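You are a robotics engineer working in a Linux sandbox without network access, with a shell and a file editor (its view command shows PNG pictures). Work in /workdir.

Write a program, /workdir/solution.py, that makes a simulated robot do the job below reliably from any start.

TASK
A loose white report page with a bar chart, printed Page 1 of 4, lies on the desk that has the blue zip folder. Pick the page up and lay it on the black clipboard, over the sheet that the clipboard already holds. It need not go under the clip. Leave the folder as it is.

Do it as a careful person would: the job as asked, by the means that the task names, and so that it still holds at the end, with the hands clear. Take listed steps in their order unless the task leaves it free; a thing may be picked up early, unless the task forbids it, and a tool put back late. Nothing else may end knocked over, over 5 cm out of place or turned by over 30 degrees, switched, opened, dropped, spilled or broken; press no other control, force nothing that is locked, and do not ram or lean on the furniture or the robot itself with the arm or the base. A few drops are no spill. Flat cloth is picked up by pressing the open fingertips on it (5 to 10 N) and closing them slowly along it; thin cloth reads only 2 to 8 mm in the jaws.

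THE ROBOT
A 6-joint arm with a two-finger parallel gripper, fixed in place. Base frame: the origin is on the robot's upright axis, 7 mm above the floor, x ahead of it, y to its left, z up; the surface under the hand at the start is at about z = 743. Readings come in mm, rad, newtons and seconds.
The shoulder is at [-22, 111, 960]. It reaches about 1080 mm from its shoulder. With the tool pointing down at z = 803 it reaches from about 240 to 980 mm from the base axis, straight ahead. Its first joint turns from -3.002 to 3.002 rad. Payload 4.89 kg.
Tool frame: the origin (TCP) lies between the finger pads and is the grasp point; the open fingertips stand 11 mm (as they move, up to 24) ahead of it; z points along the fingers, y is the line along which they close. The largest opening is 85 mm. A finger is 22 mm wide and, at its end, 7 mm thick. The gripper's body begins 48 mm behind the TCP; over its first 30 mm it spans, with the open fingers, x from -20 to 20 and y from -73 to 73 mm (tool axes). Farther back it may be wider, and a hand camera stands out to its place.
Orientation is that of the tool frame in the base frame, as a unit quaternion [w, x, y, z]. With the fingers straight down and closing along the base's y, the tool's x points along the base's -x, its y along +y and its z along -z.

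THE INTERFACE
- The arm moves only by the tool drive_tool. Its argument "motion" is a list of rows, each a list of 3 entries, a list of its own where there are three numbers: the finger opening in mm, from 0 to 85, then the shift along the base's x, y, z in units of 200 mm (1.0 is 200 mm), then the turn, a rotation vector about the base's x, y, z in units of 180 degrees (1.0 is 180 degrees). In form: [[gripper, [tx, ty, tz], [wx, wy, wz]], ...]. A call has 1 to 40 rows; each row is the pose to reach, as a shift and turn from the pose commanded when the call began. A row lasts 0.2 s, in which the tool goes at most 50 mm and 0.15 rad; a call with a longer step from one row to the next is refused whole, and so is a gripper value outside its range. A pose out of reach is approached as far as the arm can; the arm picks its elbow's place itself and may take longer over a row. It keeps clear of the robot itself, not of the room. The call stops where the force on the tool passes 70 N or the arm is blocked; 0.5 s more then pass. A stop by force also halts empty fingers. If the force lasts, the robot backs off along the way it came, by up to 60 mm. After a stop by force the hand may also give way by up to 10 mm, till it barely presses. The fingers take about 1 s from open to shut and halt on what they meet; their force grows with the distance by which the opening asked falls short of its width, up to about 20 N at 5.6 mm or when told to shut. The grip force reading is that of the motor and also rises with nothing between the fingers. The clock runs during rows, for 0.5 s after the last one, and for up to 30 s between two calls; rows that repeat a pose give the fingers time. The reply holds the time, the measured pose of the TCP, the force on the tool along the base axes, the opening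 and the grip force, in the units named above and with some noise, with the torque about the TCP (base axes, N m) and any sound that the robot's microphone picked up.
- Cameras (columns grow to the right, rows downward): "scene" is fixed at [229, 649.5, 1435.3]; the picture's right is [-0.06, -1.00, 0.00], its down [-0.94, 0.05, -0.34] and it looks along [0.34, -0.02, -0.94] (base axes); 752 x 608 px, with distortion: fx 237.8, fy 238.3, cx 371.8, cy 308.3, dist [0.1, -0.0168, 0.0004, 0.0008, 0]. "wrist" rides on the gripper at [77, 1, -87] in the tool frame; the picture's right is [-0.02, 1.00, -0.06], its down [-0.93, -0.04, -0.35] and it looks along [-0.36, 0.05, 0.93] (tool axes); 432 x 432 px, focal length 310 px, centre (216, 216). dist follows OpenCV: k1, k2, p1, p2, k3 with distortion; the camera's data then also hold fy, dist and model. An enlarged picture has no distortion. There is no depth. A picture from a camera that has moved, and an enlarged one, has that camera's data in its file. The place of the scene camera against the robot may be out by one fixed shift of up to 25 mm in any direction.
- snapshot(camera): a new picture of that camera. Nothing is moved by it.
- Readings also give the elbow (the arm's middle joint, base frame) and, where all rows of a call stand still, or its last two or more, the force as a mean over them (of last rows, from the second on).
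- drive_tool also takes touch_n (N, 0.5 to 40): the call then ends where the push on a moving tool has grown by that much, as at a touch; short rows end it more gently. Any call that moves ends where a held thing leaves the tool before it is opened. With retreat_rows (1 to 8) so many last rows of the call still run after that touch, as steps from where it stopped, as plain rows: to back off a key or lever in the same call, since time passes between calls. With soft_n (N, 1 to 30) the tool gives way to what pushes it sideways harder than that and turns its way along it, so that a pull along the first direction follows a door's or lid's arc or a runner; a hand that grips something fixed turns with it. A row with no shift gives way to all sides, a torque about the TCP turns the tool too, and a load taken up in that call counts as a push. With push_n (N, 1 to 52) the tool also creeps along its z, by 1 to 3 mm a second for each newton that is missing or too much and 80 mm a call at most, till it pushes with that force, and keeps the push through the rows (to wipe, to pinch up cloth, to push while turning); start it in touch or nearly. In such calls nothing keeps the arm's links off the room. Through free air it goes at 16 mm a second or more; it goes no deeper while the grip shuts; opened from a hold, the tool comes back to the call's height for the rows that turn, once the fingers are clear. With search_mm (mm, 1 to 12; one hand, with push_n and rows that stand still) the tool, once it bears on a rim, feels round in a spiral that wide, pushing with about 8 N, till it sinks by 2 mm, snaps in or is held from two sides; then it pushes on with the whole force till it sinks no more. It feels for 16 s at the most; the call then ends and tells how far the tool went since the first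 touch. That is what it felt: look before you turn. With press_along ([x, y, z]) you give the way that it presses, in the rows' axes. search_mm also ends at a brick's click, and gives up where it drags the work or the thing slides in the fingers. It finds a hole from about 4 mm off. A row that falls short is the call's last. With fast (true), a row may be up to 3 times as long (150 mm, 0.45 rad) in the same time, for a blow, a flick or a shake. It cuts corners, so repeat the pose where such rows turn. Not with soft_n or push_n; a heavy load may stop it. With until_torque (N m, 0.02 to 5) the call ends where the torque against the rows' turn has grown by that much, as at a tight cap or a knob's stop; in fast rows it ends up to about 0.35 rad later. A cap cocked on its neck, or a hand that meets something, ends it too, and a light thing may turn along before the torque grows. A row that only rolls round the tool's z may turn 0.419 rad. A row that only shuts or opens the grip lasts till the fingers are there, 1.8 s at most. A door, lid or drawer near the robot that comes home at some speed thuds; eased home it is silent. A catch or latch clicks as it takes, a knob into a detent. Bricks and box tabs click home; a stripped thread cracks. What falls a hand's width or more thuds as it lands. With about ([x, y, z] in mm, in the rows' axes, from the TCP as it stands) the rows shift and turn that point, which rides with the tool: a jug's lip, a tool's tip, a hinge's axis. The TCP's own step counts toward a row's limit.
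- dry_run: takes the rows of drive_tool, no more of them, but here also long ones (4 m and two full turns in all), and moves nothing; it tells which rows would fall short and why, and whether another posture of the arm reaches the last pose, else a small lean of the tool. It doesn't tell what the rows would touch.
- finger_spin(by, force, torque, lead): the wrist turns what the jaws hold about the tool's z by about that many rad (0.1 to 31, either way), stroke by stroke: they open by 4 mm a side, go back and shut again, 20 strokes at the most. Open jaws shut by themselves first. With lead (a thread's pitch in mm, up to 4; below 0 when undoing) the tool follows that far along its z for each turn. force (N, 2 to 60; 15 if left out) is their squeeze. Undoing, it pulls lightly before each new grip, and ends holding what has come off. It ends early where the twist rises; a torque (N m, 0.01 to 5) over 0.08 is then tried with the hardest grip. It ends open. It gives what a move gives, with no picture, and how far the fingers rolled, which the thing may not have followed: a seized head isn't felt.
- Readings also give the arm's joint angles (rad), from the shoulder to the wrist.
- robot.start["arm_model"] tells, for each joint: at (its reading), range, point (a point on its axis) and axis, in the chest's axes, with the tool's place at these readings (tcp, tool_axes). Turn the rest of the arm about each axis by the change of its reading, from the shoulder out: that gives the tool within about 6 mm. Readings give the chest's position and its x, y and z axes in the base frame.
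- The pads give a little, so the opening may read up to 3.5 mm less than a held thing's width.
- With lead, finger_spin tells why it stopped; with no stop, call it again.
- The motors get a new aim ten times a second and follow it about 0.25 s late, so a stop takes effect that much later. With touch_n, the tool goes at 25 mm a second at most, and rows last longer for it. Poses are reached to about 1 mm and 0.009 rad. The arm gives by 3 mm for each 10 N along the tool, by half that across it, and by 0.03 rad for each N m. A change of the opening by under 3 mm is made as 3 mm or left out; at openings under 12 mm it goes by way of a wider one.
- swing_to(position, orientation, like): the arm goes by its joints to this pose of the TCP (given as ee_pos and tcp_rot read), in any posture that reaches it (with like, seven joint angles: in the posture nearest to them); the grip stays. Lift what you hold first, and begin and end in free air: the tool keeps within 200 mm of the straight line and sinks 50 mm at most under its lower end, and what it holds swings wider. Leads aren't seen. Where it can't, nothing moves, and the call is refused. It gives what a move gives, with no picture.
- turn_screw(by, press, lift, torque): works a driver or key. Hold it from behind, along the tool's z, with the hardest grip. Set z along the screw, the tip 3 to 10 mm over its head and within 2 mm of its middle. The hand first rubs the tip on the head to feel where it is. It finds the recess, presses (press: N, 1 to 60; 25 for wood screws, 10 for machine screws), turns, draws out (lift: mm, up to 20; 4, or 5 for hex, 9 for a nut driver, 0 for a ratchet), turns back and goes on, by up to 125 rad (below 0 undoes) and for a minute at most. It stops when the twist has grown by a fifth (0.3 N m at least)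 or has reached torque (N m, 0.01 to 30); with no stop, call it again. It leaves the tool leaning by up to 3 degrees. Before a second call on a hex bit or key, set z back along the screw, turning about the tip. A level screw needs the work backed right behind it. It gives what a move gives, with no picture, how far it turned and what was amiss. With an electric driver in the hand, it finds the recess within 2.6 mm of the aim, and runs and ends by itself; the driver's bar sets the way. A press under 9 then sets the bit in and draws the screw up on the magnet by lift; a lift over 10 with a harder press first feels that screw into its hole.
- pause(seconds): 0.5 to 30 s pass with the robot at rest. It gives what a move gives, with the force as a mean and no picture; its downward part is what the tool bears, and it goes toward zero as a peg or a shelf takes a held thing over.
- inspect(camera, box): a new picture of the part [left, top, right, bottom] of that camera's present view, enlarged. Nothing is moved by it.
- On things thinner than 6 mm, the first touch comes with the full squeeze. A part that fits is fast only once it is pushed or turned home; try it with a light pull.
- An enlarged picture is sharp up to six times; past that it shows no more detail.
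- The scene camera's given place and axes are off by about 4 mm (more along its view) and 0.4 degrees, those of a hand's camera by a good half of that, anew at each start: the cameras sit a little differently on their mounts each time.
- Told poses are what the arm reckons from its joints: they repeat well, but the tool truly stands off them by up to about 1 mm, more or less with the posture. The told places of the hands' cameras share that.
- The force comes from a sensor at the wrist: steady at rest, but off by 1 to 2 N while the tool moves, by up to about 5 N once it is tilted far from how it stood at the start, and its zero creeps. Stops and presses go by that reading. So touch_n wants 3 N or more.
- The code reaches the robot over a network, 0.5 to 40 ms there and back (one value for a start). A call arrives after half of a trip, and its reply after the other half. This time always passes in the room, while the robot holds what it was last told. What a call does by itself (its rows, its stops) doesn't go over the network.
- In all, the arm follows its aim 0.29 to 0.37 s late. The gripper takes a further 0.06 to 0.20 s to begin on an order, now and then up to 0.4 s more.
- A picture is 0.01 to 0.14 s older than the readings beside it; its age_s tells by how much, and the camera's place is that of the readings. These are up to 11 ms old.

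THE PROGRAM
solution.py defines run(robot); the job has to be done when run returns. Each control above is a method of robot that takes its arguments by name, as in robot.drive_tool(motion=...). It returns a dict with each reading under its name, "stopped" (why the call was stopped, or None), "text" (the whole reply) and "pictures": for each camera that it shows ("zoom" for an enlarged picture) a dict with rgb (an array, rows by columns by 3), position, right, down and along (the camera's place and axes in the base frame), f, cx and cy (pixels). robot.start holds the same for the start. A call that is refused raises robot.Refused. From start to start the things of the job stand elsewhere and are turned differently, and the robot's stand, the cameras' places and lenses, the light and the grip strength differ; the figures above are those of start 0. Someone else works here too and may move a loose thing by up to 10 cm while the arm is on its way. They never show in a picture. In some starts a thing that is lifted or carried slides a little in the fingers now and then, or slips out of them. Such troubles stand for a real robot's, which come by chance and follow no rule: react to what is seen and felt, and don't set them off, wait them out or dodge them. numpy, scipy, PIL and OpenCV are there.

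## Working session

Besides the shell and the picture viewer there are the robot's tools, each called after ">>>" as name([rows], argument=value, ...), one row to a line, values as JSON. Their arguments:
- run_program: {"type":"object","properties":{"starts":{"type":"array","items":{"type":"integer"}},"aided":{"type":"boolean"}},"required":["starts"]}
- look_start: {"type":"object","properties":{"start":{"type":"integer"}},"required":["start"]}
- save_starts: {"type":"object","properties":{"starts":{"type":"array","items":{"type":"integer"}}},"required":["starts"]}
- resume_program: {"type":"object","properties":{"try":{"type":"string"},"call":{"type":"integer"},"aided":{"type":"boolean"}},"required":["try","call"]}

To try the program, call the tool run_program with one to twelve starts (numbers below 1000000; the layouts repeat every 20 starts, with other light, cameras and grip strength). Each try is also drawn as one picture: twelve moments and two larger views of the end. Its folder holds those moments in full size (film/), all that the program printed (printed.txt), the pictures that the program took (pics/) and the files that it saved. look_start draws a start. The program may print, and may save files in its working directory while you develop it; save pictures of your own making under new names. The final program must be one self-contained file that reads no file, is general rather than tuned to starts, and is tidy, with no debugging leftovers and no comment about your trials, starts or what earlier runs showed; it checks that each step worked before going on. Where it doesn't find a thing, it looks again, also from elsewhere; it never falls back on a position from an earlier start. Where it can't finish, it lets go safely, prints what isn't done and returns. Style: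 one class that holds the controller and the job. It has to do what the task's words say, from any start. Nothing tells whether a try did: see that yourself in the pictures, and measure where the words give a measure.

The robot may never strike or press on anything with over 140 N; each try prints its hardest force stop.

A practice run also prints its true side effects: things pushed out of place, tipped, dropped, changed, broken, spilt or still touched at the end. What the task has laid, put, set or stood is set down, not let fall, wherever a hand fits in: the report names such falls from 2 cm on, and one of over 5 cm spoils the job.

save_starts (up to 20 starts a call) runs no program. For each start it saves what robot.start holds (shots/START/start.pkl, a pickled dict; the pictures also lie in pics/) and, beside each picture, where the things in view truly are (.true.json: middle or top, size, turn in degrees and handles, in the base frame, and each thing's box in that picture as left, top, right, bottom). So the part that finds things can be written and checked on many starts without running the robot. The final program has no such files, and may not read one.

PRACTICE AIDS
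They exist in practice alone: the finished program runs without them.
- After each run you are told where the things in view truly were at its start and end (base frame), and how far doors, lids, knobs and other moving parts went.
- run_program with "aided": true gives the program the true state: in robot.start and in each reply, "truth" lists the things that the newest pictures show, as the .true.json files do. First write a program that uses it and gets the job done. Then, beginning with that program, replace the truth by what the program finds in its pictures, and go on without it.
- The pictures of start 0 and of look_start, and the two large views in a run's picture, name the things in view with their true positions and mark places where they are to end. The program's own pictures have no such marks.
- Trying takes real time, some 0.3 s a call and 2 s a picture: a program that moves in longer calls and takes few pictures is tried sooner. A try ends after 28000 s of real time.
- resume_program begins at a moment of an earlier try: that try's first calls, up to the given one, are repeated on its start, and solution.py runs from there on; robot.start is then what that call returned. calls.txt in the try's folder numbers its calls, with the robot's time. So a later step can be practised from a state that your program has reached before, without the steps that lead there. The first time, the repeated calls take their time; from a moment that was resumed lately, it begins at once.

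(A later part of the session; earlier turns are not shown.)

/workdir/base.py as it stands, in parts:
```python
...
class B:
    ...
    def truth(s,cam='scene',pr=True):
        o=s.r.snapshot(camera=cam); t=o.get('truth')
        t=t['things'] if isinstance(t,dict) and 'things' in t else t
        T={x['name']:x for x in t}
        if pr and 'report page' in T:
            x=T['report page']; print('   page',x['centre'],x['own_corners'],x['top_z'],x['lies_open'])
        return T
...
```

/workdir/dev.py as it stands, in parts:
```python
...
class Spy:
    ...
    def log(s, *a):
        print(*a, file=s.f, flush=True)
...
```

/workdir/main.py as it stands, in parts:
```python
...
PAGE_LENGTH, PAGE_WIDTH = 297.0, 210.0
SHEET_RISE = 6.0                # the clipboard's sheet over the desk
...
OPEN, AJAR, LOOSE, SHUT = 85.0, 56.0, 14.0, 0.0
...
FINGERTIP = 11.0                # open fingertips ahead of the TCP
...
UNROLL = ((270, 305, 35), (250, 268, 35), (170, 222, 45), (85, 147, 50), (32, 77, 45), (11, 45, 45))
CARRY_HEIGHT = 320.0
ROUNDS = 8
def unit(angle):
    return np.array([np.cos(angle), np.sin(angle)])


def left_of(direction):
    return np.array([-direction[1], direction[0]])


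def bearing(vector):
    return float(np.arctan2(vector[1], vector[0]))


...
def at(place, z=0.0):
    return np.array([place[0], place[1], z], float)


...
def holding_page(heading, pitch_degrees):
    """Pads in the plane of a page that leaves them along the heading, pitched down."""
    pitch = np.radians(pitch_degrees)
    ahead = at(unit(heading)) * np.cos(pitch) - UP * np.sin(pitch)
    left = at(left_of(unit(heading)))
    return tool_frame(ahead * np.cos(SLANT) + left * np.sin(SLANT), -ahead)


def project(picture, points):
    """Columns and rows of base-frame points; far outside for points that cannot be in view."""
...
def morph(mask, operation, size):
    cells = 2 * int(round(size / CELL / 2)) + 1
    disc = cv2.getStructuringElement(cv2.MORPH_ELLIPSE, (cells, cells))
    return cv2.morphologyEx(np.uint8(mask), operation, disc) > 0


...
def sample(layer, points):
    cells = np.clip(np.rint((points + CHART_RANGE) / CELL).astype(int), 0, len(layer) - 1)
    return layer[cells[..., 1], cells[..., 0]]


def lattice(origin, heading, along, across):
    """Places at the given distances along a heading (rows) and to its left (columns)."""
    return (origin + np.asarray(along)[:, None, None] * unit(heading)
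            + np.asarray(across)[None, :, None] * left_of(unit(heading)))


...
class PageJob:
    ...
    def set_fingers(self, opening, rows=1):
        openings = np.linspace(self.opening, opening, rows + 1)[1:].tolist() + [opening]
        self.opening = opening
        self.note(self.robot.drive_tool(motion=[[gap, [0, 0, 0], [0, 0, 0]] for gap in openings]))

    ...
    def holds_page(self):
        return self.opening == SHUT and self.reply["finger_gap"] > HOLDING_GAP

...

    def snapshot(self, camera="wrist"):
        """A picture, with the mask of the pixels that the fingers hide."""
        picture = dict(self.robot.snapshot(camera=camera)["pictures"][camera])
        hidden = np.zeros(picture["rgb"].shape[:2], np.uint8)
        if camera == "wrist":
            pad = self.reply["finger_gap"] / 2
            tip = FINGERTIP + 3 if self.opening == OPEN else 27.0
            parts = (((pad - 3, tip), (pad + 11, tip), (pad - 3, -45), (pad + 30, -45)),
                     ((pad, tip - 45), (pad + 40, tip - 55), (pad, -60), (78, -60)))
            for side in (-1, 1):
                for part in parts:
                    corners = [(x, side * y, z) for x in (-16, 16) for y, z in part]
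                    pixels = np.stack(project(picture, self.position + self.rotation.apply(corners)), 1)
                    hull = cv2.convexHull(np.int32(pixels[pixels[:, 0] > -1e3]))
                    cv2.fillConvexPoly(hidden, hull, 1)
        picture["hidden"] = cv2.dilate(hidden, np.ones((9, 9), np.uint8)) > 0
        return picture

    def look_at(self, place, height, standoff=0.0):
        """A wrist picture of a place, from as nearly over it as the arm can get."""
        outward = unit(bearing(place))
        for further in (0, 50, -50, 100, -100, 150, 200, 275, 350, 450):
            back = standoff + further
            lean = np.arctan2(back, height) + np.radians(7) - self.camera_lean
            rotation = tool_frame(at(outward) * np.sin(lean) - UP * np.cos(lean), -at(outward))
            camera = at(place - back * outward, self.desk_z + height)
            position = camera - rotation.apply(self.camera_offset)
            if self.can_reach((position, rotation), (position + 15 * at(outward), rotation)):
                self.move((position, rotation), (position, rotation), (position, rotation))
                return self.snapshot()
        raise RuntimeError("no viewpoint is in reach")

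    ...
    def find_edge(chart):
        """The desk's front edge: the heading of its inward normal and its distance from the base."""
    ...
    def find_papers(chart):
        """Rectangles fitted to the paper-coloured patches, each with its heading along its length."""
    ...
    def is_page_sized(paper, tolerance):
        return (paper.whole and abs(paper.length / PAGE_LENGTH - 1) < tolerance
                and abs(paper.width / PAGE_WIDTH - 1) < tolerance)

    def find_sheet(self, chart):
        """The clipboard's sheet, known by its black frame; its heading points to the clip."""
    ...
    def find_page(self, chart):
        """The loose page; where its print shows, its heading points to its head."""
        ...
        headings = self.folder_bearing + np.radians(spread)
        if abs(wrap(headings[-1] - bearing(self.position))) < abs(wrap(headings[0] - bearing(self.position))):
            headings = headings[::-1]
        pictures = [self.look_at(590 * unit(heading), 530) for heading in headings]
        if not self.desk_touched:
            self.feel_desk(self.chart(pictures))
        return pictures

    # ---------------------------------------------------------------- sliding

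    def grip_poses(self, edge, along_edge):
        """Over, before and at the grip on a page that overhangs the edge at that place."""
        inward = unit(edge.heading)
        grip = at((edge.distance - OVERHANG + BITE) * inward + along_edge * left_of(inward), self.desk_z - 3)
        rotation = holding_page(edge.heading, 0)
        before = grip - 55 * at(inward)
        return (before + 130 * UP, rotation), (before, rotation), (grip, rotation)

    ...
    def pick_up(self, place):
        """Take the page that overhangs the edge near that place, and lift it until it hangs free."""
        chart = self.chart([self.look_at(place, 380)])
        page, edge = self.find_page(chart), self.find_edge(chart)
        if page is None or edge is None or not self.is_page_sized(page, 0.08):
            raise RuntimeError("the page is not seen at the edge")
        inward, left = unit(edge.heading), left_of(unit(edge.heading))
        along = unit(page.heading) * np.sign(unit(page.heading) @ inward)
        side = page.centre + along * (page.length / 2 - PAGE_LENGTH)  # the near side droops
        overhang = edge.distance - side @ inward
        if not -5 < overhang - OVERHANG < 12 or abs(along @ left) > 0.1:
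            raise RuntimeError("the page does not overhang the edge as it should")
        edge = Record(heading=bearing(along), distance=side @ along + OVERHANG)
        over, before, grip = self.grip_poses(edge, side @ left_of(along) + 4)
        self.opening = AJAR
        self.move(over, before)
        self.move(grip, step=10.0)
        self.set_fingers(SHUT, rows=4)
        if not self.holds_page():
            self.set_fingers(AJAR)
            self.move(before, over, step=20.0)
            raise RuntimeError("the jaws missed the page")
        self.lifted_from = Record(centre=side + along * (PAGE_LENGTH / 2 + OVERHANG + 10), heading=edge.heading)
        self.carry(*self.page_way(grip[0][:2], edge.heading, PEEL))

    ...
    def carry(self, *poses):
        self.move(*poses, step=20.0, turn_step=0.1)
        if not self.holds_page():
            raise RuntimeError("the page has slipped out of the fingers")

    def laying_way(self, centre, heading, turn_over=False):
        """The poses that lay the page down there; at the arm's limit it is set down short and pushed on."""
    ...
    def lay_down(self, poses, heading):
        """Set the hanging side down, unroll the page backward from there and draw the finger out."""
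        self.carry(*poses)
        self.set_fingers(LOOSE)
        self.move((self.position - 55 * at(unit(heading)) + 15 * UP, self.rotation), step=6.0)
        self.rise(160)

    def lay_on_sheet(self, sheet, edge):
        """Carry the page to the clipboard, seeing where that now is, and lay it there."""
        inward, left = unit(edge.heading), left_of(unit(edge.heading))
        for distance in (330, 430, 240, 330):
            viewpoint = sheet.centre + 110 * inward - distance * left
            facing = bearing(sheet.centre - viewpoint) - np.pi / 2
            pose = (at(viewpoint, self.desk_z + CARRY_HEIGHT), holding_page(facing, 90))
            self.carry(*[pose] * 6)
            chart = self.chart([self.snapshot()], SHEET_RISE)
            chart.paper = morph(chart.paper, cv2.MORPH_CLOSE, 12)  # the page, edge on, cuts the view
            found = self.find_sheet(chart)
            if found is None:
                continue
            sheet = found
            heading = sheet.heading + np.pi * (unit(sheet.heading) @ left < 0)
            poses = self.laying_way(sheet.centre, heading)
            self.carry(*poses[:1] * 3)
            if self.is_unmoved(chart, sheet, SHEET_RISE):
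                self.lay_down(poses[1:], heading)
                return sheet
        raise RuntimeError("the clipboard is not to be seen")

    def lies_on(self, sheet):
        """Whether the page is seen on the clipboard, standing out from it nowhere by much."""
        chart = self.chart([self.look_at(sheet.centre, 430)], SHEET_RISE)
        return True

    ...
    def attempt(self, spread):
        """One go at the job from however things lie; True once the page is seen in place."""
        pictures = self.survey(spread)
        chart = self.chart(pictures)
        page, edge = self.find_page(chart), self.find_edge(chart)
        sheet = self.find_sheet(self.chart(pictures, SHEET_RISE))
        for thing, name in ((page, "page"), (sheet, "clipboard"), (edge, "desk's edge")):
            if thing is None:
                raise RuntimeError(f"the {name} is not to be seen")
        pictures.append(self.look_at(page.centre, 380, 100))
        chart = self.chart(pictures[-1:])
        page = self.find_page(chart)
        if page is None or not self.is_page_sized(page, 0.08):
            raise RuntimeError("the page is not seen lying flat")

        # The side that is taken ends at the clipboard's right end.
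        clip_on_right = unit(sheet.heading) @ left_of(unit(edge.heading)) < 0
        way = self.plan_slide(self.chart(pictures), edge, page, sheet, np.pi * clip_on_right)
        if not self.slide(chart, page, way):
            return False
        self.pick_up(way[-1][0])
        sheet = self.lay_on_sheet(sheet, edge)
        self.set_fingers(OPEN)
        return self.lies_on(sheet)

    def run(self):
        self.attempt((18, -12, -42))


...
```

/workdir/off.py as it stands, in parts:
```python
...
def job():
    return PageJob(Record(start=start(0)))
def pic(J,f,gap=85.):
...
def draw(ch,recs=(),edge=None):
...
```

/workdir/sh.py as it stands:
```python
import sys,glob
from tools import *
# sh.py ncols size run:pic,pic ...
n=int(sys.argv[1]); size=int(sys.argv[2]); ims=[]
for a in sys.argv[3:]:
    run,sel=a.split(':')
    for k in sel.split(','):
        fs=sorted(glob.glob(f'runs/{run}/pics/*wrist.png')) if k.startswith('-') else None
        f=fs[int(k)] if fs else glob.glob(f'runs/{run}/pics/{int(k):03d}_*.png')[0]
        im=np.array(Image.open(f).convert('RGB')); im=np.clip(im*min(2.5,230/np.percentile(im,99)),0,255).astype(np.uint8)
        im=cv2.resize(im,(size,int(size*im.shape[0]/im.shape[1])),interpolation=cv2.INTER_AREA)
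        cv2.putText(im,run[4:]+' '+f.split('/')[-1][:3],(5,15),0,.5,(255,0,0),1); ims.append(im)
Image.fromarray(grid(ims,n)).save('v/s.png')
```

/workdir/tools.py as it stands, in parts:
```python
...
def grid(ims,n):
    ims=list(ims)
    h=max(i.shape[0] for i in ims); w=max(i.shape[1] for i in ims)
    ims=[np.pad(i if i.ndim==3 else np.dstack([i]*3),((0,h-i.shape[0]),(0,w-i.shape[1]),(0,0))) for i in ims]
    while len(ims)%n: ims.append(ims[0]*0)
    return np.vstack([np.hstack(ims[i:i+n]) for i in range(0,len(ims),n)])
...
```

View /workdir/v/s.png

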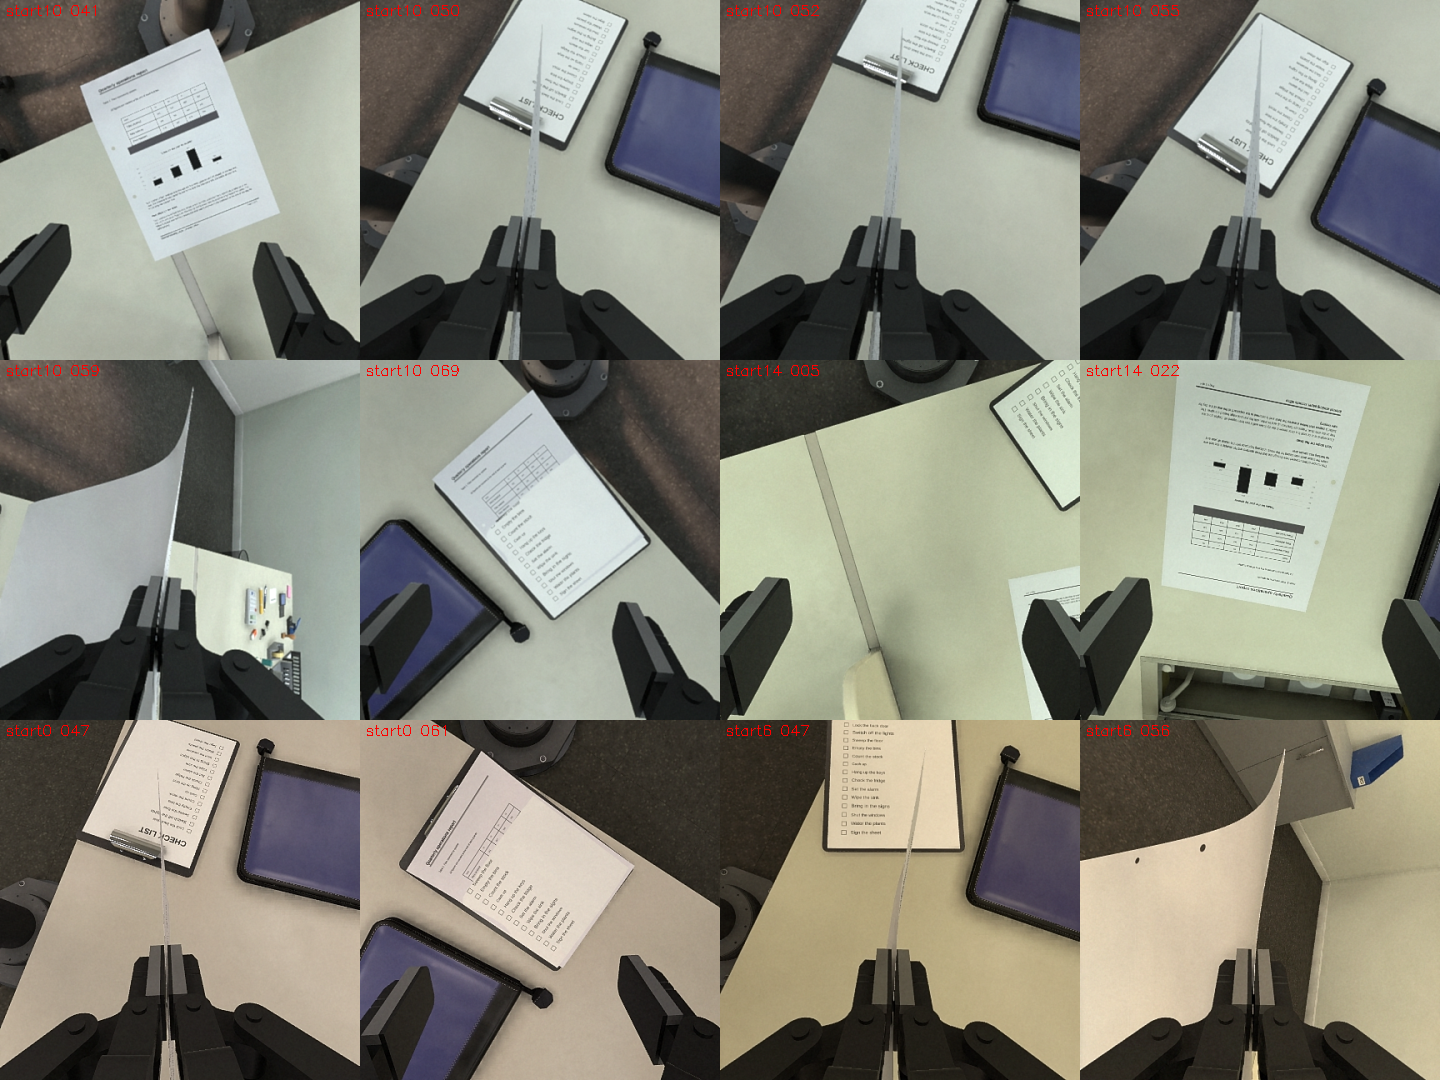

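```bash
cd /workdir && python - <<'E'
s=open('main.py').read()
def rep(a,b):
    global s
    assert s.count(a)==1,(s.count(a),a)
    s=s.replace(a,b)
rep("CARRY_HEIGHT = 320.0","CARRY_HEIGHT = 380.0")
a=s.index("    def snapshot(self, camera"); b=s.index("    def look_at(")
s=s[:a]+'''    def snapshot(self, camera="wrist"):
        """A picture, with the mask of the pixels that the fingers or a page seen edge on hide."""
        picture = dict(self.robot.snapshot(camera=camera)["pictures"][camera])
        pad = self.reply["finger_gap"] / 2
        tip = FINGERTIP + 3 if self.opening == OPEN else 27.0
        parts = [((pad - 3, tip), (pad + 11, tip), (pad - 3, -45), (pad + 30, -45)),
                 ((pad, tip - 45), (pad + 40, tip - 55), (pad, -60), (78, -60))]
        if self.holds_page():
            parts.append(((0, 0), (3, 0), (0, PAGE_LENGTH), (10, PAGE_LENGTH)))
        hidden = np.zeros(picture["rgb"].shape[:2], np.uint8)
        for part in parts if camera == "wrist" else ():
            for side in (-1, 1):
                corners = [(x, side * y, z) for x in (-16, 16) for y, z in part]
                pixels = np.stack(project(picture, self.position + self.rotation.apply(corners)), 1)
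                cv2.fillConvexPoly(hidden, cv2.convexHull(np.int32(pixels[pixels[:, 0] > -1e3])), 1)
        picture["hidden"] = cv2.dilate(hidden, np.ones((9, 9), np.uint8)) > 0
        return picture

'''+s[b:]
rep("np.radians(7) - self.camera_lean","np.radians(5) - self.camera_lean")
rep('''    # ---------------------------------------------------------------- sliding
''','''    def examine_page(self, place, standoff=0.0):
        """Look at the page near that place until one picture shows all of it."""
        for height in (420, 460, 520):
            picture = self.look_at(place, height, standoff)
            chart = self.chart([picture])
            page = self.find_page(chart)
            if page is not None and self.is_page_sized(page, 0.08):
                return picture, chart, page
            place = place if page is None else page.centre
        raise RuntimeError("the page is not seen lying flat")

    # ---------------------------------------------------------------- sliding
''')
rep('''        chart = self.chart([self.look_at(place, 380)])
        page, edge = self.find_page(chart), self.find_edge(chart)
        if page is None or edge is None or not self.is_page_sized(page, 0.08):
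            raise RuntimeError("the page is not seen at the edge")
''','''        _, chart, page = self.examine_page(place)
        edge = self.find_edge(chart)
        if edge is None:
            raise RuntimeError("the desk's edge is not seen beside the page")
''')
rep('''        pictures.append(self.look_at(page.centre, 380, 100))
        chart = self.chart(pictures[-1:])
        page = self.find_page(chart)
        if page is None or not self.is_page_sized(page, 0.08):
            raise RuntimeError("the page is not seen lying flat")
''','''        picture, chart, page = self.examine_page(page.centre, 100)
        pictures.append(picture)
''')
a=s.index("    def lay_on_sheet("); b=s.index("    def lies_on(")
s=s[:a]+'''    def lay_on_sheet(self, sheet, edge):
        """Carry the page to the clipboard, seeing where that now is, and lay it there."""
        inward, left = unit(edge.heading), left_of(unit(edge.heading))
        pictures = []
        for aside, short in ((90, 210), (-10, 170), (130, 100), (0, 60), (-60, 260), (60, 290)):
            viewpoint = sheet.centre + aside * inward - short * left
            self.carry(*[(at(viewpoint, self.desk_z + CARRY_HEIGHT), holding_page(edge.heading, 90))] * 5)
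            pictures.append(self.snapshot())
            found = self.find_sheet(self.chart(pictures[-2:], SHEET_RISE))
            if found is not None and abs(found.length - sheet.length) + abs(found.width - sheet.width) < 14:
                heading = found.heading + np.pi * (unit(found.heading) @ left < 0)
                self.lay_down(self.laying_way(found.centre, heading), heading)
                return found
        raise RuntimeError("the clipboard is not to be seen")

'''+s[b:]
rep('''        self.carry(*poses)
        self.set_fingers(LOOSE)''','''        self.carry(*poses[:1] * 3)
        self.carry(*poses[1:])
        self.set_fingers(LOOSE)''')
rep('''        self.attempt((18, -12, -42))
''','''        for number in range(3):
            try:
                self.set_fingers(OPEN)
                if self.attempt((15, -13, -40)):
                    return
            except (RuntimeError, self.robot.Refused) as trouble:
                print(trouble)
''')
open('main.py','w').write(s)
E
cat main.py dev.py > solution.py
cat > rep.py <<'E'
import sys,glob,re,ast,numpy as np
for r in sorted(glob.glob(f'runs/{sys.argv[1]}_*'),key=lambda r:int(r.split('start')[1])):
    L=open(r+'/log.txt').read().split('\n')
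    P=[l for l in L if 'TRUTH report page' in l]; C=[l for l in L if 'TRUTH clipboard' in l]
    gaps=[l.split('gap ')[1].split()[0] for l in L if 'carry>move' in l]
    errs=[l.strip()[14:90] for l in L if '!! attempt' in l]
    out=''
    if P and C:
        oc=np.array(ast.literal_eval(P[-1][P[-1].index('[['):])); c,y=ast.literal_eval(C[-1][C[-1].index('('):]); c0,y0=ast.literal_eval(C[0][C[0].index('('):])
        h=np.radians(y+90); u=np.array([np.cos(h),np.sin(h)]); v=np.array([-u[1],u[0]]); d=oc.mean(0)[:2]-c[:2]; a=oc[2]+oc[3]-oc[0]-oc[1]
        out='along %.0f across %.0f turn %.1f board moved %.0f'%(d@u,d@v,np.degrees(np.arctan2(a[:2]@v,a[:2]@u)),np.linalg.norm(np.array(c)-c0))
    print(r[9:],out,'gaps',sorted(set(gaps)),'looks',sum('lay_on_sheet>snapshot' in l for l in L),errs,[l.strip()[3:] for l in L if '-> lies_on' in l])
E
```

```text
(no output)
```

>>> run_program(starts=[1,3,4,5,7,9,11,12,13,14,16,18], aided=true)

```text
start 1: the program ran to its end; ended at 93 s after 53 calls; force stops 0; side effects: none; picture: runs/011_start1/film.png
truly, at the start (base frame, mm): report page middle [727.0, 535.0, 751.0], its own corners [[545.0, 537.0, 752.0], [664.0, 364.0, 752.0], [909.0, 532.0, 751.0], [790.0, 705.0, 752.0]], 100% lying open; clipboard middle [225.0, 598.0, 759.0], turned -143.0 degrees
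truly, at the end (base frame, mm): report page middle [226.0, 601.0, 758.0], its own corners [[229.0, 783.0, 754.0], [55.0, 664.0, 755.0], [223.0, 421.0, 771.0], [395.0, 540.0, 775.0]], 100% lying open; clipboard middle [225.0, 598.0, 759.0], turned -143.0 degrees; zip tail tape middle [266.0, 811.0, 756.0], turned to -0.0 degrees (shut -60.0, open 60.0); zip end tab middle [259.0, 825.0, 753.0], turned to 0.0 degrees (shut -80.0, open 80.0); folder cover middle [510.0, 810.0, 775.0], turned to -0.0 degrees (shut 0.0, open 180.0)
truly, parts that move: folder cover turns from 0 (shut) to 180 (open) degrees: -0 at the start, -0 to -0 on the way, -0 at the end; work desk cable flap turns from 0 (shut) to 92 (open) degrees: 82.2 at the start, 82.2 to 82.2 on the way, 82.2 at the end; zip tail tape turns from -60 (shut) to 60 (open) degrees: -0 at the start, -0 to -0 on the way, -0 at the end; zip end tab turns from -80 (shut) to 80 (open) degrees: 0 at the start, 0 to 0 on the way, 0 at the end

start 3: the program ran to its end; ended at 93 s after 56 calls; force stops 0; side effects: none; picture: runs/011_start3/film.png
truly, at the start (base frame, mm): report page middle [588.0, 593.0, 756.0], its own corners [[406.0, 582.0, 756.0], [538.0, 418.0, 756.0], [769.0, 605.0, 756.0], [637.0, 768.0, 756.0]], 100% lying open; clipboard middle [152.0, 506.0, 764.0], turned 53.0 degrees
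truly, at the end (base frame, mm): report page middle [163.0, 500.0, 761.0], its own corners [[225.0, 329.0, 759.0], [345.0, 501.0, 760.0], [103.0, 670.0, 776.0], [-17.0, 498.0, 774.0]], 100% lying open; clipboard middle [152.0, 506.0, 764.0], turned 53.0 degrees; zip tail tape middle [106.0, 832.0, 761.0], turned to -0.0 degrees (shut -60.0, open 60.0); zip end tab middle [98.0, 846.0, 757.0], turned to 0.0 degrees (shut -80.0, open 80.0)
truly, parts that move: folder cover turns from 0 (shut) to 180 (open) degrees: -0 at the start, -0 to -0 on the way, -0 at the end; work desk cable flap turns from 0 (shut) to 92 (open) degrees: 82.3 at the start, 82.3 to 82.3 on the way, 82.3 at the end; zip tail tape turns from -60 (shut) to 60 (open) degrees: -0 at the start, -0 to -0 on the way, -0 at the end; zip end tab turns from -80 (shut) to 80 (open) degrees: 0 at the start, 0 to 0 on the way, 0 at the end

start 4: the program ran to its end; ended at 91 s after 52 calls; force stops 0; side effects: none; picture: runs/011_start4/film.png
truly, at the start (base frame, mm): report page middle [667.0, 641.0, 756.0], its own corners [[486.0, 618.0, 756.0], [628.0, 463.0, 757.0], [847.0, 664.0, 756.0], [705.0, 819.0, 756.0]], 100% lying open; clipboard middle [207.0, 574.0, 764.0], turned -144.0 degrees
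truly, at the end (base frame, mm): report page middle [212.0, 582.0, 762.0], its own corners [[221.0, 763.0, 760.0], [44.0, 650.0, 760.0], [202.0, 402.0, 775.0], [379.0, 515.0, 779.0]], 100% lying open; clipboard middle [207.0, 574.0, 764.0], turned -144.0 degrees; zip tail tape middle [171.0, 850.0, 761.0], turned to -0.0 degrees (shut -60.0, open 60.0); zip end tab middle [162.0, 862.0, 758.0], turned to 0.0 degrees (shut -80.0, open 80.0); folder cover middle [413.0, 883.0, 779.0], turned to -0.0 degrees (shut 0.0, open 180.0)
truly, parts that move: folder cover turns from 0 (shut) to 180 (open) degrees: -0 at the start, -0 to -0 on the way, -0 at the end; work desk cable flap turns from 0 (shut) to 92 (open) degrees: 92 at the start, 92 to 92 on the way, 92 at the end; zip tail tape turns from -60 (shut) to 60 (open) degrees: -0 at the start, -0 to -0 on the way, -0 at the end; zip end tab turns from -80 (shut) to 80 (open) degrees: 0 at the start, 0 to 0 on the way, 0 at the end

start 5: the program ran to its end; ended at 117 s after 76 calls; force stops 0; side effects: none; picture: runs/011_start5/film.png
truly, at the start (base frame, mm): report page middle [734.0, 574.0, 750.0], its own corners [[552.0, 573.0, 751.0], [674.0, 402.0, 751.0], [916.0, 575.0, 750.0], [794.0, 746.0, 751.0]], 100% lying open; clipboard middle [314.0, 542.0, 758.0], turned -137.0 degrees
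truly, at the end (base frame, mm): report page middle [320.0, 546.0, 757.0], its own corners [[297.0, 727.0, 753.0], [143.0, 585.0, 754.0], [342.0, 367.0, 771.0], [497.0, 509.0, 770.0]], 100% lying open; clipboard middle [314.0, 542.0, 758.0], turned -137.0 degrees; zip tail tape middle [267.0, 840.0, 755.0], turned to -0.0 degrees (shut -60.0, open 60.0); zip end tab middle [260.0, 854.0, 752.0], turned to 0.0 degrees (shut -80.0, open 80.0); folder cover middle [511.0, 845.0, 774.0], turned to -0.0 degrees (shut 0.0, open 180.0); zip folder middle [505.0, 851.0, 761.0], turned -49.0 degrees
truly, parts that move: folder cover turns from 0 (shut) to 180 (open) degrees: -0 at the start, -0 to -0 on the way, -0 at the end; work desk cable flap turns from 0 (shut) to 92 (open) degrees: 92 at the start, 92 to 92 on the way, 92 at the end; zip tail tape turns from -60 (shut) to 60 (open) degrees: -0 at the start, -0 to -0 on the way, -0 at the end; zip end tab turns from -80 (shut) to 80 (open) degrees: 0 at the start, 0 to 0 on the way, 0 at the end
the page does not overhang the edge as it should

start 7: the program ran to its end; ended at 122 s after 79 calls; force stops 0; side effects: none; picture: runs/011_start7/film.png
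truly, at the start (base frame, mm): report page middle [630.0, 588.0, 754.0], its own corners [[448.0, 586.0, 754.0], [571.0, 416.0, 755.0], [811.0, 590.0, 754.0], [688.0, 760.0, 755.0]], 100% lying open; clipboard middle [100.0, 690.0, 762.0], turned -147.0 degrees; zip end tab middle [154.0, 865.0, 756.0], turned to 0.0 degrees (shut -80.0, open 80.0); folder cover middle [405.0, 858.0, 778.0], turned to -0.0 degrees (shut 0.0, open 180.0)
truly, at the end (base frame, mm): report page middle [106.0, 689.0, 761.0], its own corners [[113.0, 871.0, 757.0], [-63.0, 756.0, 758.0], [99.0, 508.0, 774.0], [274.0, 623.0, 775.0]], 100% lying open; clipboard middle [101.0, 690.0, 762.0], turned -147.0 degrees; zip tail tape middle [161.0, 852.0, 759.0], turned to -0.0 degrees (shut -60.0, open 60.0); zip end tab middle [154.0, 865.0, 756.0], turned to 0.0 degrees (shut -80.0, open 80.0)
truly, parts that move: zip end tab turns from -80 (shut) to 80 (open) degrees: 0 at the start, 0 to 0 on the way, 0 at the end; folder cover turns from 0 (shut) to 180 (open) degrees: -0 at the start, -0 to -0 on the way, -0 at the end; work desk cable flap turns from 0 (shut) to 92 (open) degrees: 92 at the start, 92 to 92 on the way, 92 at the end; zip tail tape turns from -60 (shut) to 60 (open) degrees: -0 at the start, -0 to -0 on the way, -0 at the end
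the page does not overhang the edge as it should

start 9: the program ran to its end; ended at 88 s after 51 calls; force stops 0; side effects: none; picture: runs/011_start9/film.png
truly, at the start (base frame, mm): report page middle [605.0, 639.0, 751.0], its own corners [[425.0, 614.0, 751.0], [568.0, 461.0, 752.0], [785.0, 664.0, 751.0], [641.0, 818.0, 752.0]], 100% lying open; clipboard middle [129.0, 584.0, 760.0], turned 60.0 degrees
truly, at the end (base frame, mm): report page middle [139.0, 576.0, 756.0], its own corners [[217.0, 412.0, 755.0], [319.0, 596.0, 755.0], [61.0, 739.0, 771.0], [-41.0, 556.0, 770.0]], 100% lying open; clipboard middle [129.0, 584.0, 760.0], turned 60.0 degrees; zip tail tape middle [106.0, 842.0, 756.0], turned to -0.0 degrees (shut -60.0, open 60.0); zip end tab middle [98.0, 854.0, 753.0], turned to 0.0 degrees (shut -80.0, open 80.0); folder cover middle [348.0, 879.0, 775.0], turned to -0.0 degrees (shut 0.0, open 180.0)
truly, parts that move: folder cover turns from 0 (shut) to 180 (open) degrees: -0 at the start, -0 to -0 on the way, -0 at the end; work desk cable flap turns from 0 (shut) to 92 (open) degrees: 92 at the start, 92 to 92 on the way, 92 at the end; zip tail tape turns from -60 (shut) to 60 (open) degrees: -0 at the start, -0 to -0 on the way, -0 at the end; zip end tab turns from -80 (shut) to 80 (open) degrees: 0 at the start, 0 to 0 on the way, 0 at the end

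start 11: the program ran to its end; ended at 93 s after 52 calls; force stops 0; side effects: none; picture: runs/011_start11/film.png
truly, at the start (base frame, mm): report page middle [623.0, 657.0, 752.0], its own corners [[442.0, 633.0, 752.0], [585.0, 479.0, 753.0], [803.0, 681.0, 752.0], [661.0, 835.0, 753.0]], 100% lying open; clipboard middle [155.0, 579.0, 760.0], turned -152.0 degrees
truly, at the end (base frame, mm): report page middle [153.0, 585.0, 758.0], its own corners [[176.0, 765.0, 755.0], [-9.0, 666.0, 756.0], [131.0, 406.0, 773.0], [315.0, 505.0, 772.0]], 100% lying open; clipboard middle [155.0, 579.0, 760.0], turned -152.0 degrees; zip tail tape middle [126.0, 863.0, 757.0], turned to -0.0 degrees (shut -60.0, open 60.0); zip end tab middle [117.0, 876.0, 754.0], turned to 0.0 degrees (shut -80.0, open 80.0)
truly, parts that move: folder cover turns from 0 (shut) to 180 (open) degrees: -0 at the start, -0 to -0 on the way, -0 at the end; work desk cable flap turns from 0 (shut) to 92 (open) degrees: 92 at the start, 92 to 92 on the way, 92 at the end; zip tail tape turns from -60 (shut) to 60 (open) degrees: -0 at the start, -0 to -0 on the way, -0 at the end; zip end tab turns from -80 (shut) to 80 (open) degrees: 0 at the start, 0 to 0 on the way, 0 at the end

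start 12: the program ran to its end; ended at 95 s after 53 calls; force stops 0; side effects: none; picture: runs/011_start12/film.png
truly, at the start (base frame, mm): report page middle [613.0, 605.0, 745.0], its own corners [[433.0, 580.0, 746.0], [577.0, 427.0, 746.0], [793.0, 630.0, 745.0], [650.0, 783.0, 746.0]], 100% lying open; clipboard middle [71.0, 608.0, 753.0], turned -147.0 degrees; zip tail tape middle [115.0, 808.0, 750.0], turned to -0.0 degrees (shut -60.0, open 60.0); zip end tab middle [106.0, 821.0, 747.0], turned to 0.0 degrees (shut -80.0, open 80.0)
truly, at the end (base frame, mm): report page middle [76.0, 617.0, 751.0], its own corners [[82.0, 799.0, 748.0], [-93.0, 683.0, 749.0], [70.0, 437.0, 766.0], [245.0, 552.0, 765.0]], 100% lying open; clipboard middle [71.0, 608.0, 753.0], turned -147.0 degrees; zip tail tape middle [115.0, 808.0, 750.0], turned to -0.0 degrees (shut -60.0, open 60.0); zip end tab middle [106.0, 821.0, 747.0], turned to 0.0 degrees (shut -80.0, open 80.0)
truly, parts that move: zip tail tape turns from -60 (shut) to 60 (open) degrees: -0 at the start, -0 to -0 on the way, -0 at the end; zip end tab turns from -80 (shut) to 80 (open) degrees: 0 at the start, 0 to 0 on the way, 0 at the end; folder cover turns from 0 (shut) to 180 (open) degrees: -0 at the start, -0 to -0 on the way, -0 at the end; work desk cable flap turns from 0 (shut) to 92 (open) degrees: 92 at the start, 92 to 92 on the way, 92 at the end

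start 13: the program ran to its end; ended at 43 s after 38 calls; force stops 0; side effects: none; picture: runs/011_start13/film.png
truly, at the start (base frame, mm): report page middle [560.0, 684.0, 755.0], its own corners [[381.0, 654.0, 755.0], [528.0, 505.0, 756.0], [739.0, 714.0, 755.0], [592.0, 863.0, 756.0]], 100% lying open; clipboard middle [-14.0, 733.0, 763.0], turned -128.0 degrees
truly, at the end (base frame, mm): report page middle [560.0, 684.0, 755.0], its own corners [[381.0, 654.0, 755.0], [528.0, 505.0, 756.0], [739.0, 714.0, 755.0], [592.0, 863.0, 756.0]], 100% lying open; clipboard middle [-14.0, 733.0, 763.0], turned -128.0 degrees
truly, parts that move: folder cover turns from 0 (shut) to 180 (open) degrees: -0 at the start, -0 to -0 on the way, -0 at the end
the clipboard is not to be seen
the clipboard is not to be seen
the clipboard is not to be seen

start 14: the program ran to its end; ended at 87 s after 51 calls; force stops 0; side effects: none; picture: runs/011_start14/film.png
truly, at the start (base frame, mm): report page middle [583.0, 670.0, 752.0], its own corners [[403.0, 643.0, 753.0], [548.0, 491.0, 753.0], [762.0, 696.0, 752.0], [617.0, 848.0, 753.0]], 100% lying open; clipboard middle [224.0, 458.0, 760.0], turned 69.0 degrees
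truly, at the end (base frame, mm): report page middle [229.0, 460.0, 758.0], its own corners [[331.0, 310.0, 756.0], [405.0, 507.0, 756.0], [128.0, 610.0, 773.0], [54.0, 414.0, 773.0]], 100% lying open; clipboard middle [224.0, 458.0, 760.0], turned 69.0 degrees
truly, parts that move: folder cover turns from 0 (shut) to 180 (open) degrees: -0 at the start, -0 to -0 on the way, -0 at the end; work desk cable flap turns from 0 (shut) to 92 (open) degrees: 82.4 at the start, 82.4 to 82.4 on the way, 82.4 at the end

start 16: the program ran to its end; ended at 42 s after 38 calls; force stops 0; side effects: none; picture: runs/011_start16/film.png
truly, at the start (base frame, mm): report page middle [569.0, 650.0, 745.0], its own corners [[391.0, 612.0, 745.0], [545.0, 470.0, 745.0], [747.0, 688.0, 745.0], [592.0, 831.0, 745.0]], 100% lying open; clipboard middle [17.0, 623.0, 752.0], turned -131.0 degrees
truly, at the end (base frame, mm): report page middle [569.0, 650.0, 745.0], its own corners [[391.0, 612.0, 745.0], [545.0, 470.0, 745.0], [747.0, 688.0, 745.0], [592.0, 831.0, 745.0]], 100% lying open; clipboard middle [17.0, 623.0, 752.0], turned -131.0 degrees
the clipboard is not to be seen
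the clipboard is not to be seen
the clipboard is not to be seen

start 18: the program ran to its end; ended at 42 s after 38 calls; force stops 0; side effects: none; picture: runs/011_start18/film.png
truly, at the start (base frame, mm): report page middle [668.0, 579.0, 752.0], its own corners [[487.0, 565.0, 753.0], [621.0, 404.0, 753.0], [850.0, 593.0, 752.0], [715.0, 755.0, 753.0]], 100% lying open; clipboard middle [198.0, 542.0, 761.0], turned 59.0 degrees
truly, at the end (base frame, mm): report page middle [668.0, 579.0, 752.0], its own corners [[487.0, 565.0, 753.0], [621.0, 404.0, 753.0], [850.0, 593.0, 752.0], [715.0, 755.0, 753.0]], 100% lying open; clipboard middle [198.0, 542.0, 761.0], turned 59.0 degrees
the clipboard is not to be seen
the clipboard is not to be seen
the clipboard is not to be seen
```

```bash
cd /workdir && python rep.py 011
```

```text
start1 along -3 across 3 turn -2.5 board moved 0 gaps ['1.4'] looks 3 [] ['lies_on True']
start3 along -13 across -2 turn 2.1 board moved 0 gaps ['1.1'] looks 3 [] ['lies_on True']
start4 along -4 across 9 turn -3.5 board moved 0 gaps ['1.1'] looks 2 [] ['lies_on True']
start5 along 0 across 8 turn -0.5 board moved 0 gaps ['1.2'] looks 2 ["timeError('the page does not overhang the edge as it should')"] ['lies_on True']
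start7 along 3 across 4 turn 0.1 board moved 1 gaps ['1.2'] looks 2 ["timeError('the page does not overhang the edge as it should')"] ['lies_on True']
start9 along -13 across 2 turn 0.9 board moved 0 gaps ['1.1'] looks 2 [] ['lies_on True']
start11 along -7 across 2 turn 0.2 board moved 0 gaps ['1.3'] looks 2 [] ['lies_on True']
start12 along -5 across 10 turn 0.5 board moved 0 gaps ['1.3'] looks 2 [] ['lies_on True']
start13 along 482 across 315 turn 82.7 board moved 0 gaps [] looks 0 ["timeError('the clipboard is not to be seen')", "timeError('the clipboard is not to be seen')", "timeError('the clipboard is not to be seen')"] []
start14 along -4 across -4 turn 0.5 board moved 0 gaps ['1.1'] looks 2 [] ['lies_on True']
start16 along 399 across 383 turn 88.3 board moved 0 gaps [] looks 0 ["timeError('the clipboard is not to be seen')", "timeError('the clipboard is not to be seen')", "timeError('the clipboard is not to be seen')"] []
start18 along -384 across -274 turn -109.3 board moved 0 gaps [] looks 0 ["timeError('the clipboard is not to be seen')", "timeError('the clipboard is not to be seen')", "timeError('the clipboard is not to be seen')"] []
```

```bash
cd /workdir && for s in 5 7; do grep -A7 -m1 "slide>rise" runs/011_start$s/log.txt | cut -c1-200;  grep -B2 -m1 "plan_slide" runs/011_start$s/log.txt | cut -c1-200; grep -m1 find_edge runs/011_start$s/log.txt; done
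cat > t4.py <<'E'
from off import *
import sys
J=job(); ims=[]
for r in sys.argv[1:]:
    r='runs/'+r; s=int(r.split('start')[1])%20; T=truth(s); J.desk_z=T['clipboard']['foot_top_z'][0]+1
    P=[pic(J,f) for f in sorted(glob.glob(r+'/pics/*wrist.png'))[1:4]]
    ch=J.chart(P,6); pp=J.find_papers(ch)
    for p in pp: print(r,{k:np.round(np.array(v,float),1).tolist() for k,v in vars(p).items() if np.size(v)<5})
    ims.append(cv2.resize(draw(ch,pp,J.find_edge(ch)),None,fx=.6,fy=.6,interpolation=cv2.INTER_AREA))
Image.fromarray(grid(ims,3)).save('v/s.png')
E
python t4.py 011_start13 011_start16 011_start18
```

```text
30 attempt>slide>rise>move drive_tool 5 t 47.7 [562.0, 173.0, 897.0] F [0.3, 1.0, 0.0] gap 85.2 
   TRUTH report page ([564.0, 176.0, 749.0], 0) [[746.0, 187.0, 750.0], [614.0, 351.0, 750.0], [383.0, 165.0, 744.0], [515.0, 1.0, 744.0]]
31 attempt>pick_up>examine_page>look_at>can_reach dry True
32 attempt>pick_up>examine_page>look_at>move drive_tool 13 t 51.0 [612.0, 192.0, 1064.0] F [0.6, 0.9, -0.9] gap 85.2 
33 attempt>pick_up>examine_page>look_at>snapshot snapshot wrist
  -> find_page {'centre': [565.6, 178.9], 'heading': 219.0, 'light': 1.2, 'length': 298.2, 'width': 211.8, 'whole': 1.0, 'framed': 0.0, 'face_up': 1.0}
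  -> find_edge {'heading': 39.6, 'distance': 447.1}
  !! attempt RuntimeError('the page does not overhang the edge as it should')
20 attempt>examine_page>look_at>snapshot snapshot wrist
  -> find_page {'centre': [735.1, 576.8], 'heading': 35.7, 'light': 1.3, 'length': 300.4, 'width': 212.4, 'whole': 1.0, 'framed': 0.0, 'face_up': 1.0}
21 attempt>plan_slide>can_reach dry True
  -> find_edge {'heading': 39.6, 'distance': 447.5}
32 attempt>slide>rise>move drive_tool 5 t 49.7 [508.0, 128.0, 901.0] F [0.0, 0.0, -0.2] gap 85.1 
   TRUTH report page ([513.0, 133.0, 753.0], 0) [[695.0, 147.0, 754.0], [561.0, 308.0, 754.0], [332.0, 119.0, 749.0], [466.0, -43.0, 750.0]]
33 attempt>pick_up>examine_page>look_at>can_reach dry True
34 attempt>pick_up>examine_page>look_at>move drive_tool 13 t 53.0 [549.0, 144.0, 1064.0] F [0.5, 0.6, 0.3] gap 85.1 
35 attempt>pick_up>examine_page>look_at>snapshot snapshot wrist
  -> find_page {'centre': [517.6, 134.0], 'heading': 219.5, 'light': 1.2, 'length': 298.7, 'width': 212.0, 'whole': 1.0, 'framed': 0.0, 'face_up': 1.0}
  -> find_edge {'heading': 39.6, 'distance': 377.7}
  !! attempt RuntimeError('the page does not overhang the edge as it should')
20 attempt>examine_page>look_at>snapshot snapshot wrist
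  -> find_page {'centre': [633.7, 591.3], 'heading': 35.8, 'light': 1.2, 'length': 302.3, 'width': 213.7, 'whole': 1.0, 'framed': 0.0, 'face_up': 1.0}
21 attempt>plan_slide>can_reach dry False
  -> find_edge {'heading': 39.6, 'distance': 377.5}
runs/011_start13 {'centre': [-18.1, 735.1], 'heading': 2.5, 'light': 1.2, 'length': 289.9, 'width': 205.2, 'whole': 0.0, 'framed': 1.0}
runs/011_start13 {'centre': [541.4, 678.9], 'heading': 0.8, 'light': 1.1, 'length': 265.8, 'width': 189.7, 'whole': 0.0, 'framed': 0.0}
runs/011_start16 {'centre': [13.0, 629.7], 'heading': 2.4, 'light': 1.2, 'length': 289.2, 'width': 206.7, 'whole': 0.0, 'framed': 1.0}
runs/011_start16 {'centre': [564.7, 656.7], 'heading': 0.8, 'light': 1.2, 'length': 296.2, 'width': 199.6, 'whole': 0.0, 'framed': 0.0}
runs/011_start18 {'centre': [666.6, 579.8], 'heading': 0.7, 'light': 1.2, 'length': 288.2, 'width': 203.6, 'whole': 0.0, 'framed': 0.0}
```

View /workdir/v/s.png

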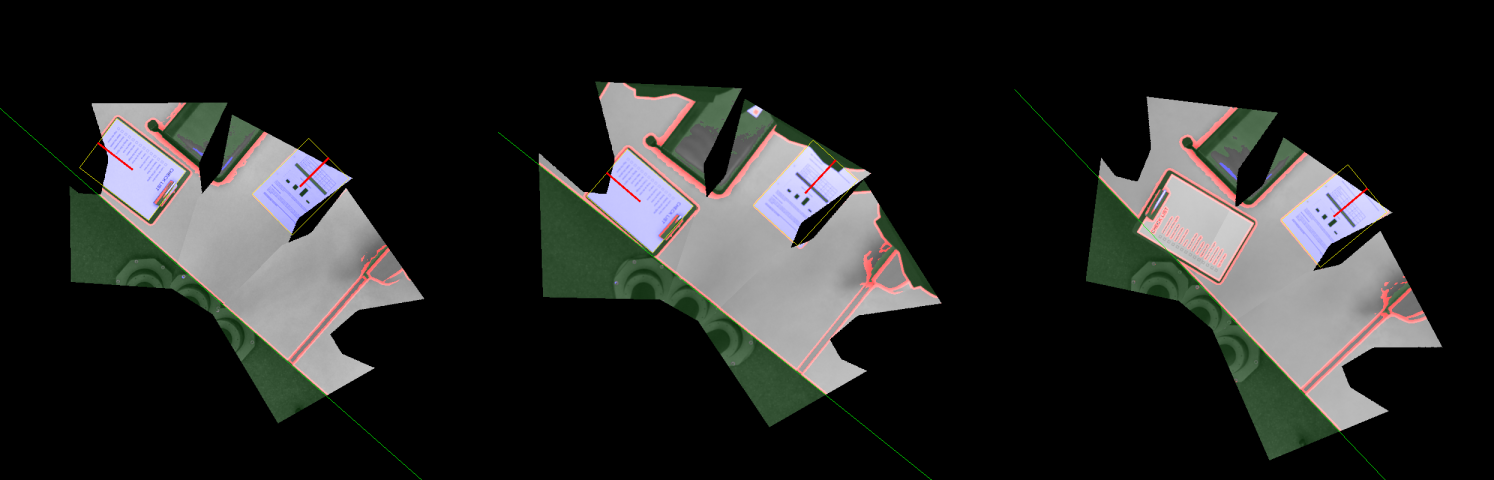

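```bash
cd /workdir && cat > t5.py <<'E'
from off import *
import sys
J=job(); seen=set()
for r in sorted(glob.glob('runs/01*')+glob.glob('runs/007*'),key=lambda r:(int(r.split('start')[1])%20,r)):
    n=int(r.split('start')[1]); s=n%20
    if n in seen: continue
    seen.add(n); T=truth(s); J.desk_z=T['clipboard']['foot_top_z'][0]+1
    P=[pic(J,f) for f in sorted(glob.glob(r+'/pics/*wrist.png'))[1:4]]
    ch=J.chart(P,3)
    oc=np.array(T['report page']['own_corners']); ph=bearing(oc[2]+oc[3]-oc[1]-oc[0]); chh=np.radians(T['clipboard']['yaw']+90)
    out=[]
    for c,h in ((oc.mean(0)[:2],ph),(np.array(T['clipboard']['centre'][:2]),chh)):
        L=lattice(c,h,np.arange(-120,120,4),np.arange(-85,85,4)); ok=sample(ch.seen,L); l=sample(ch.light,L)[ok]; b=sample(ch.blue,L)[ok]; w=l>np.median(l)
        out.append('%.2f %.3f'%(np.median(l[w]),np.median(b[w])))
    d=morph(ch.seen&(ch.light>.6)&~ch.lines&~ch.paper,cv2.MORPH_OPEN,60)
    print(n,'page',out[0],'sheet',out[1],'desk',np.percentile(ch.blue[d],[1,99]).round(3),np.percentile(ch.light[d],[1,99]).round(2))
E
python t5.py; python sh.py 4 360 011_start16:-1,-2 011_start18:-1,-2
```

```text
0 page 1.32 0.097 sheet 1.29 0.070 desk [-0.017  0.019] [0.78 1.14]
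1 page 1.15 0.089 sheet 1.16 0.067 desk [-0.016  0.016] [0.8  1.12]
2 page 1.21 0.109 sheet 1.22 0.094 desk [-0.032  0.014] [0.73 1.11]
23 page 1.31 0.107 sheet 1.23 0.090 desk [-0.022  0.013] [0.78 1.21]
3 page 1.22 0.119 sheet 1.25 0.099 desk [-0.023  0.017] [0.68 1.15]
4 page 1.29 0.099 sheet 1.17 0.073 desk [-0.038  0.01 ] [0.82 1.16]
25 page 1.09 0.118 sheet 1.24 0.084 desk [-0.024  0.012] [0.82 1.11]
5 page 1.26 0.081 sheet 1.17 0.063 desk [-0.026  0.017] [0.81 1.08]
6 page 1.25 0.133 sheet 1.29 0.106 desk [-0.018  0.022] [0.79 1.1 ]
7 page 1.21 0.116 sheet 1.30 0.096 desk [-0.123  0.017] [0.73 1.11]
8 page 1.32 0.099 sheet 1.27 0.073 desk [-0.026  0.024] [0.84 1.18]
9 page 1.34 0.082 sheet 1.31 0.068 desk [-0.023  0.016] [0.76 1.2 ]
10 page 1.24 0.093 sheet 1.35 0.074 desk [-0.029  0.012] [0.77 1.17]
31 page 1.21 0.117 sheet 1.20 0.097 desk [-0.024  0.02 ] [0.75 1.15]
11 page 1.12 0.078 sheet 1.27 0.071 desk [-0.027  0.013] [0.81 1.12]
12 page 1.23 0.109 sheet 1.12 0.085 desk [-0.104  0.021] [0.71 1.17]
13 page 1.11 0.100 sheet 1.22 0.085 desk [-0.039  0.016] [0.74 1.15]
14 page 1.22 0.112 sheet 1.18 0.089 desk [-0.028  0.015] [0.76 1.12]
15 page 1.14 0.105 sheet 1.19 0.081 desk [-0.03   0.017] [0.8  1.16]
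16 page 1.25 0.108 sheet 1.18 0.077 desk [-0.175  0.021] [0.79 1.14]
17 page 1.24 0.089 sheet 1.24 0.080 desk [-0.031  0.017] [0.78 1.19]
18 page 1.22 0.069 sheet 1.18 0.036 desk [-0.033  0.039] [0.68 1.2 ]
19 page 1.23 0.103 sheet 1.20 0.073 desk [-0.056  0.015] [0.81 1.14]
```

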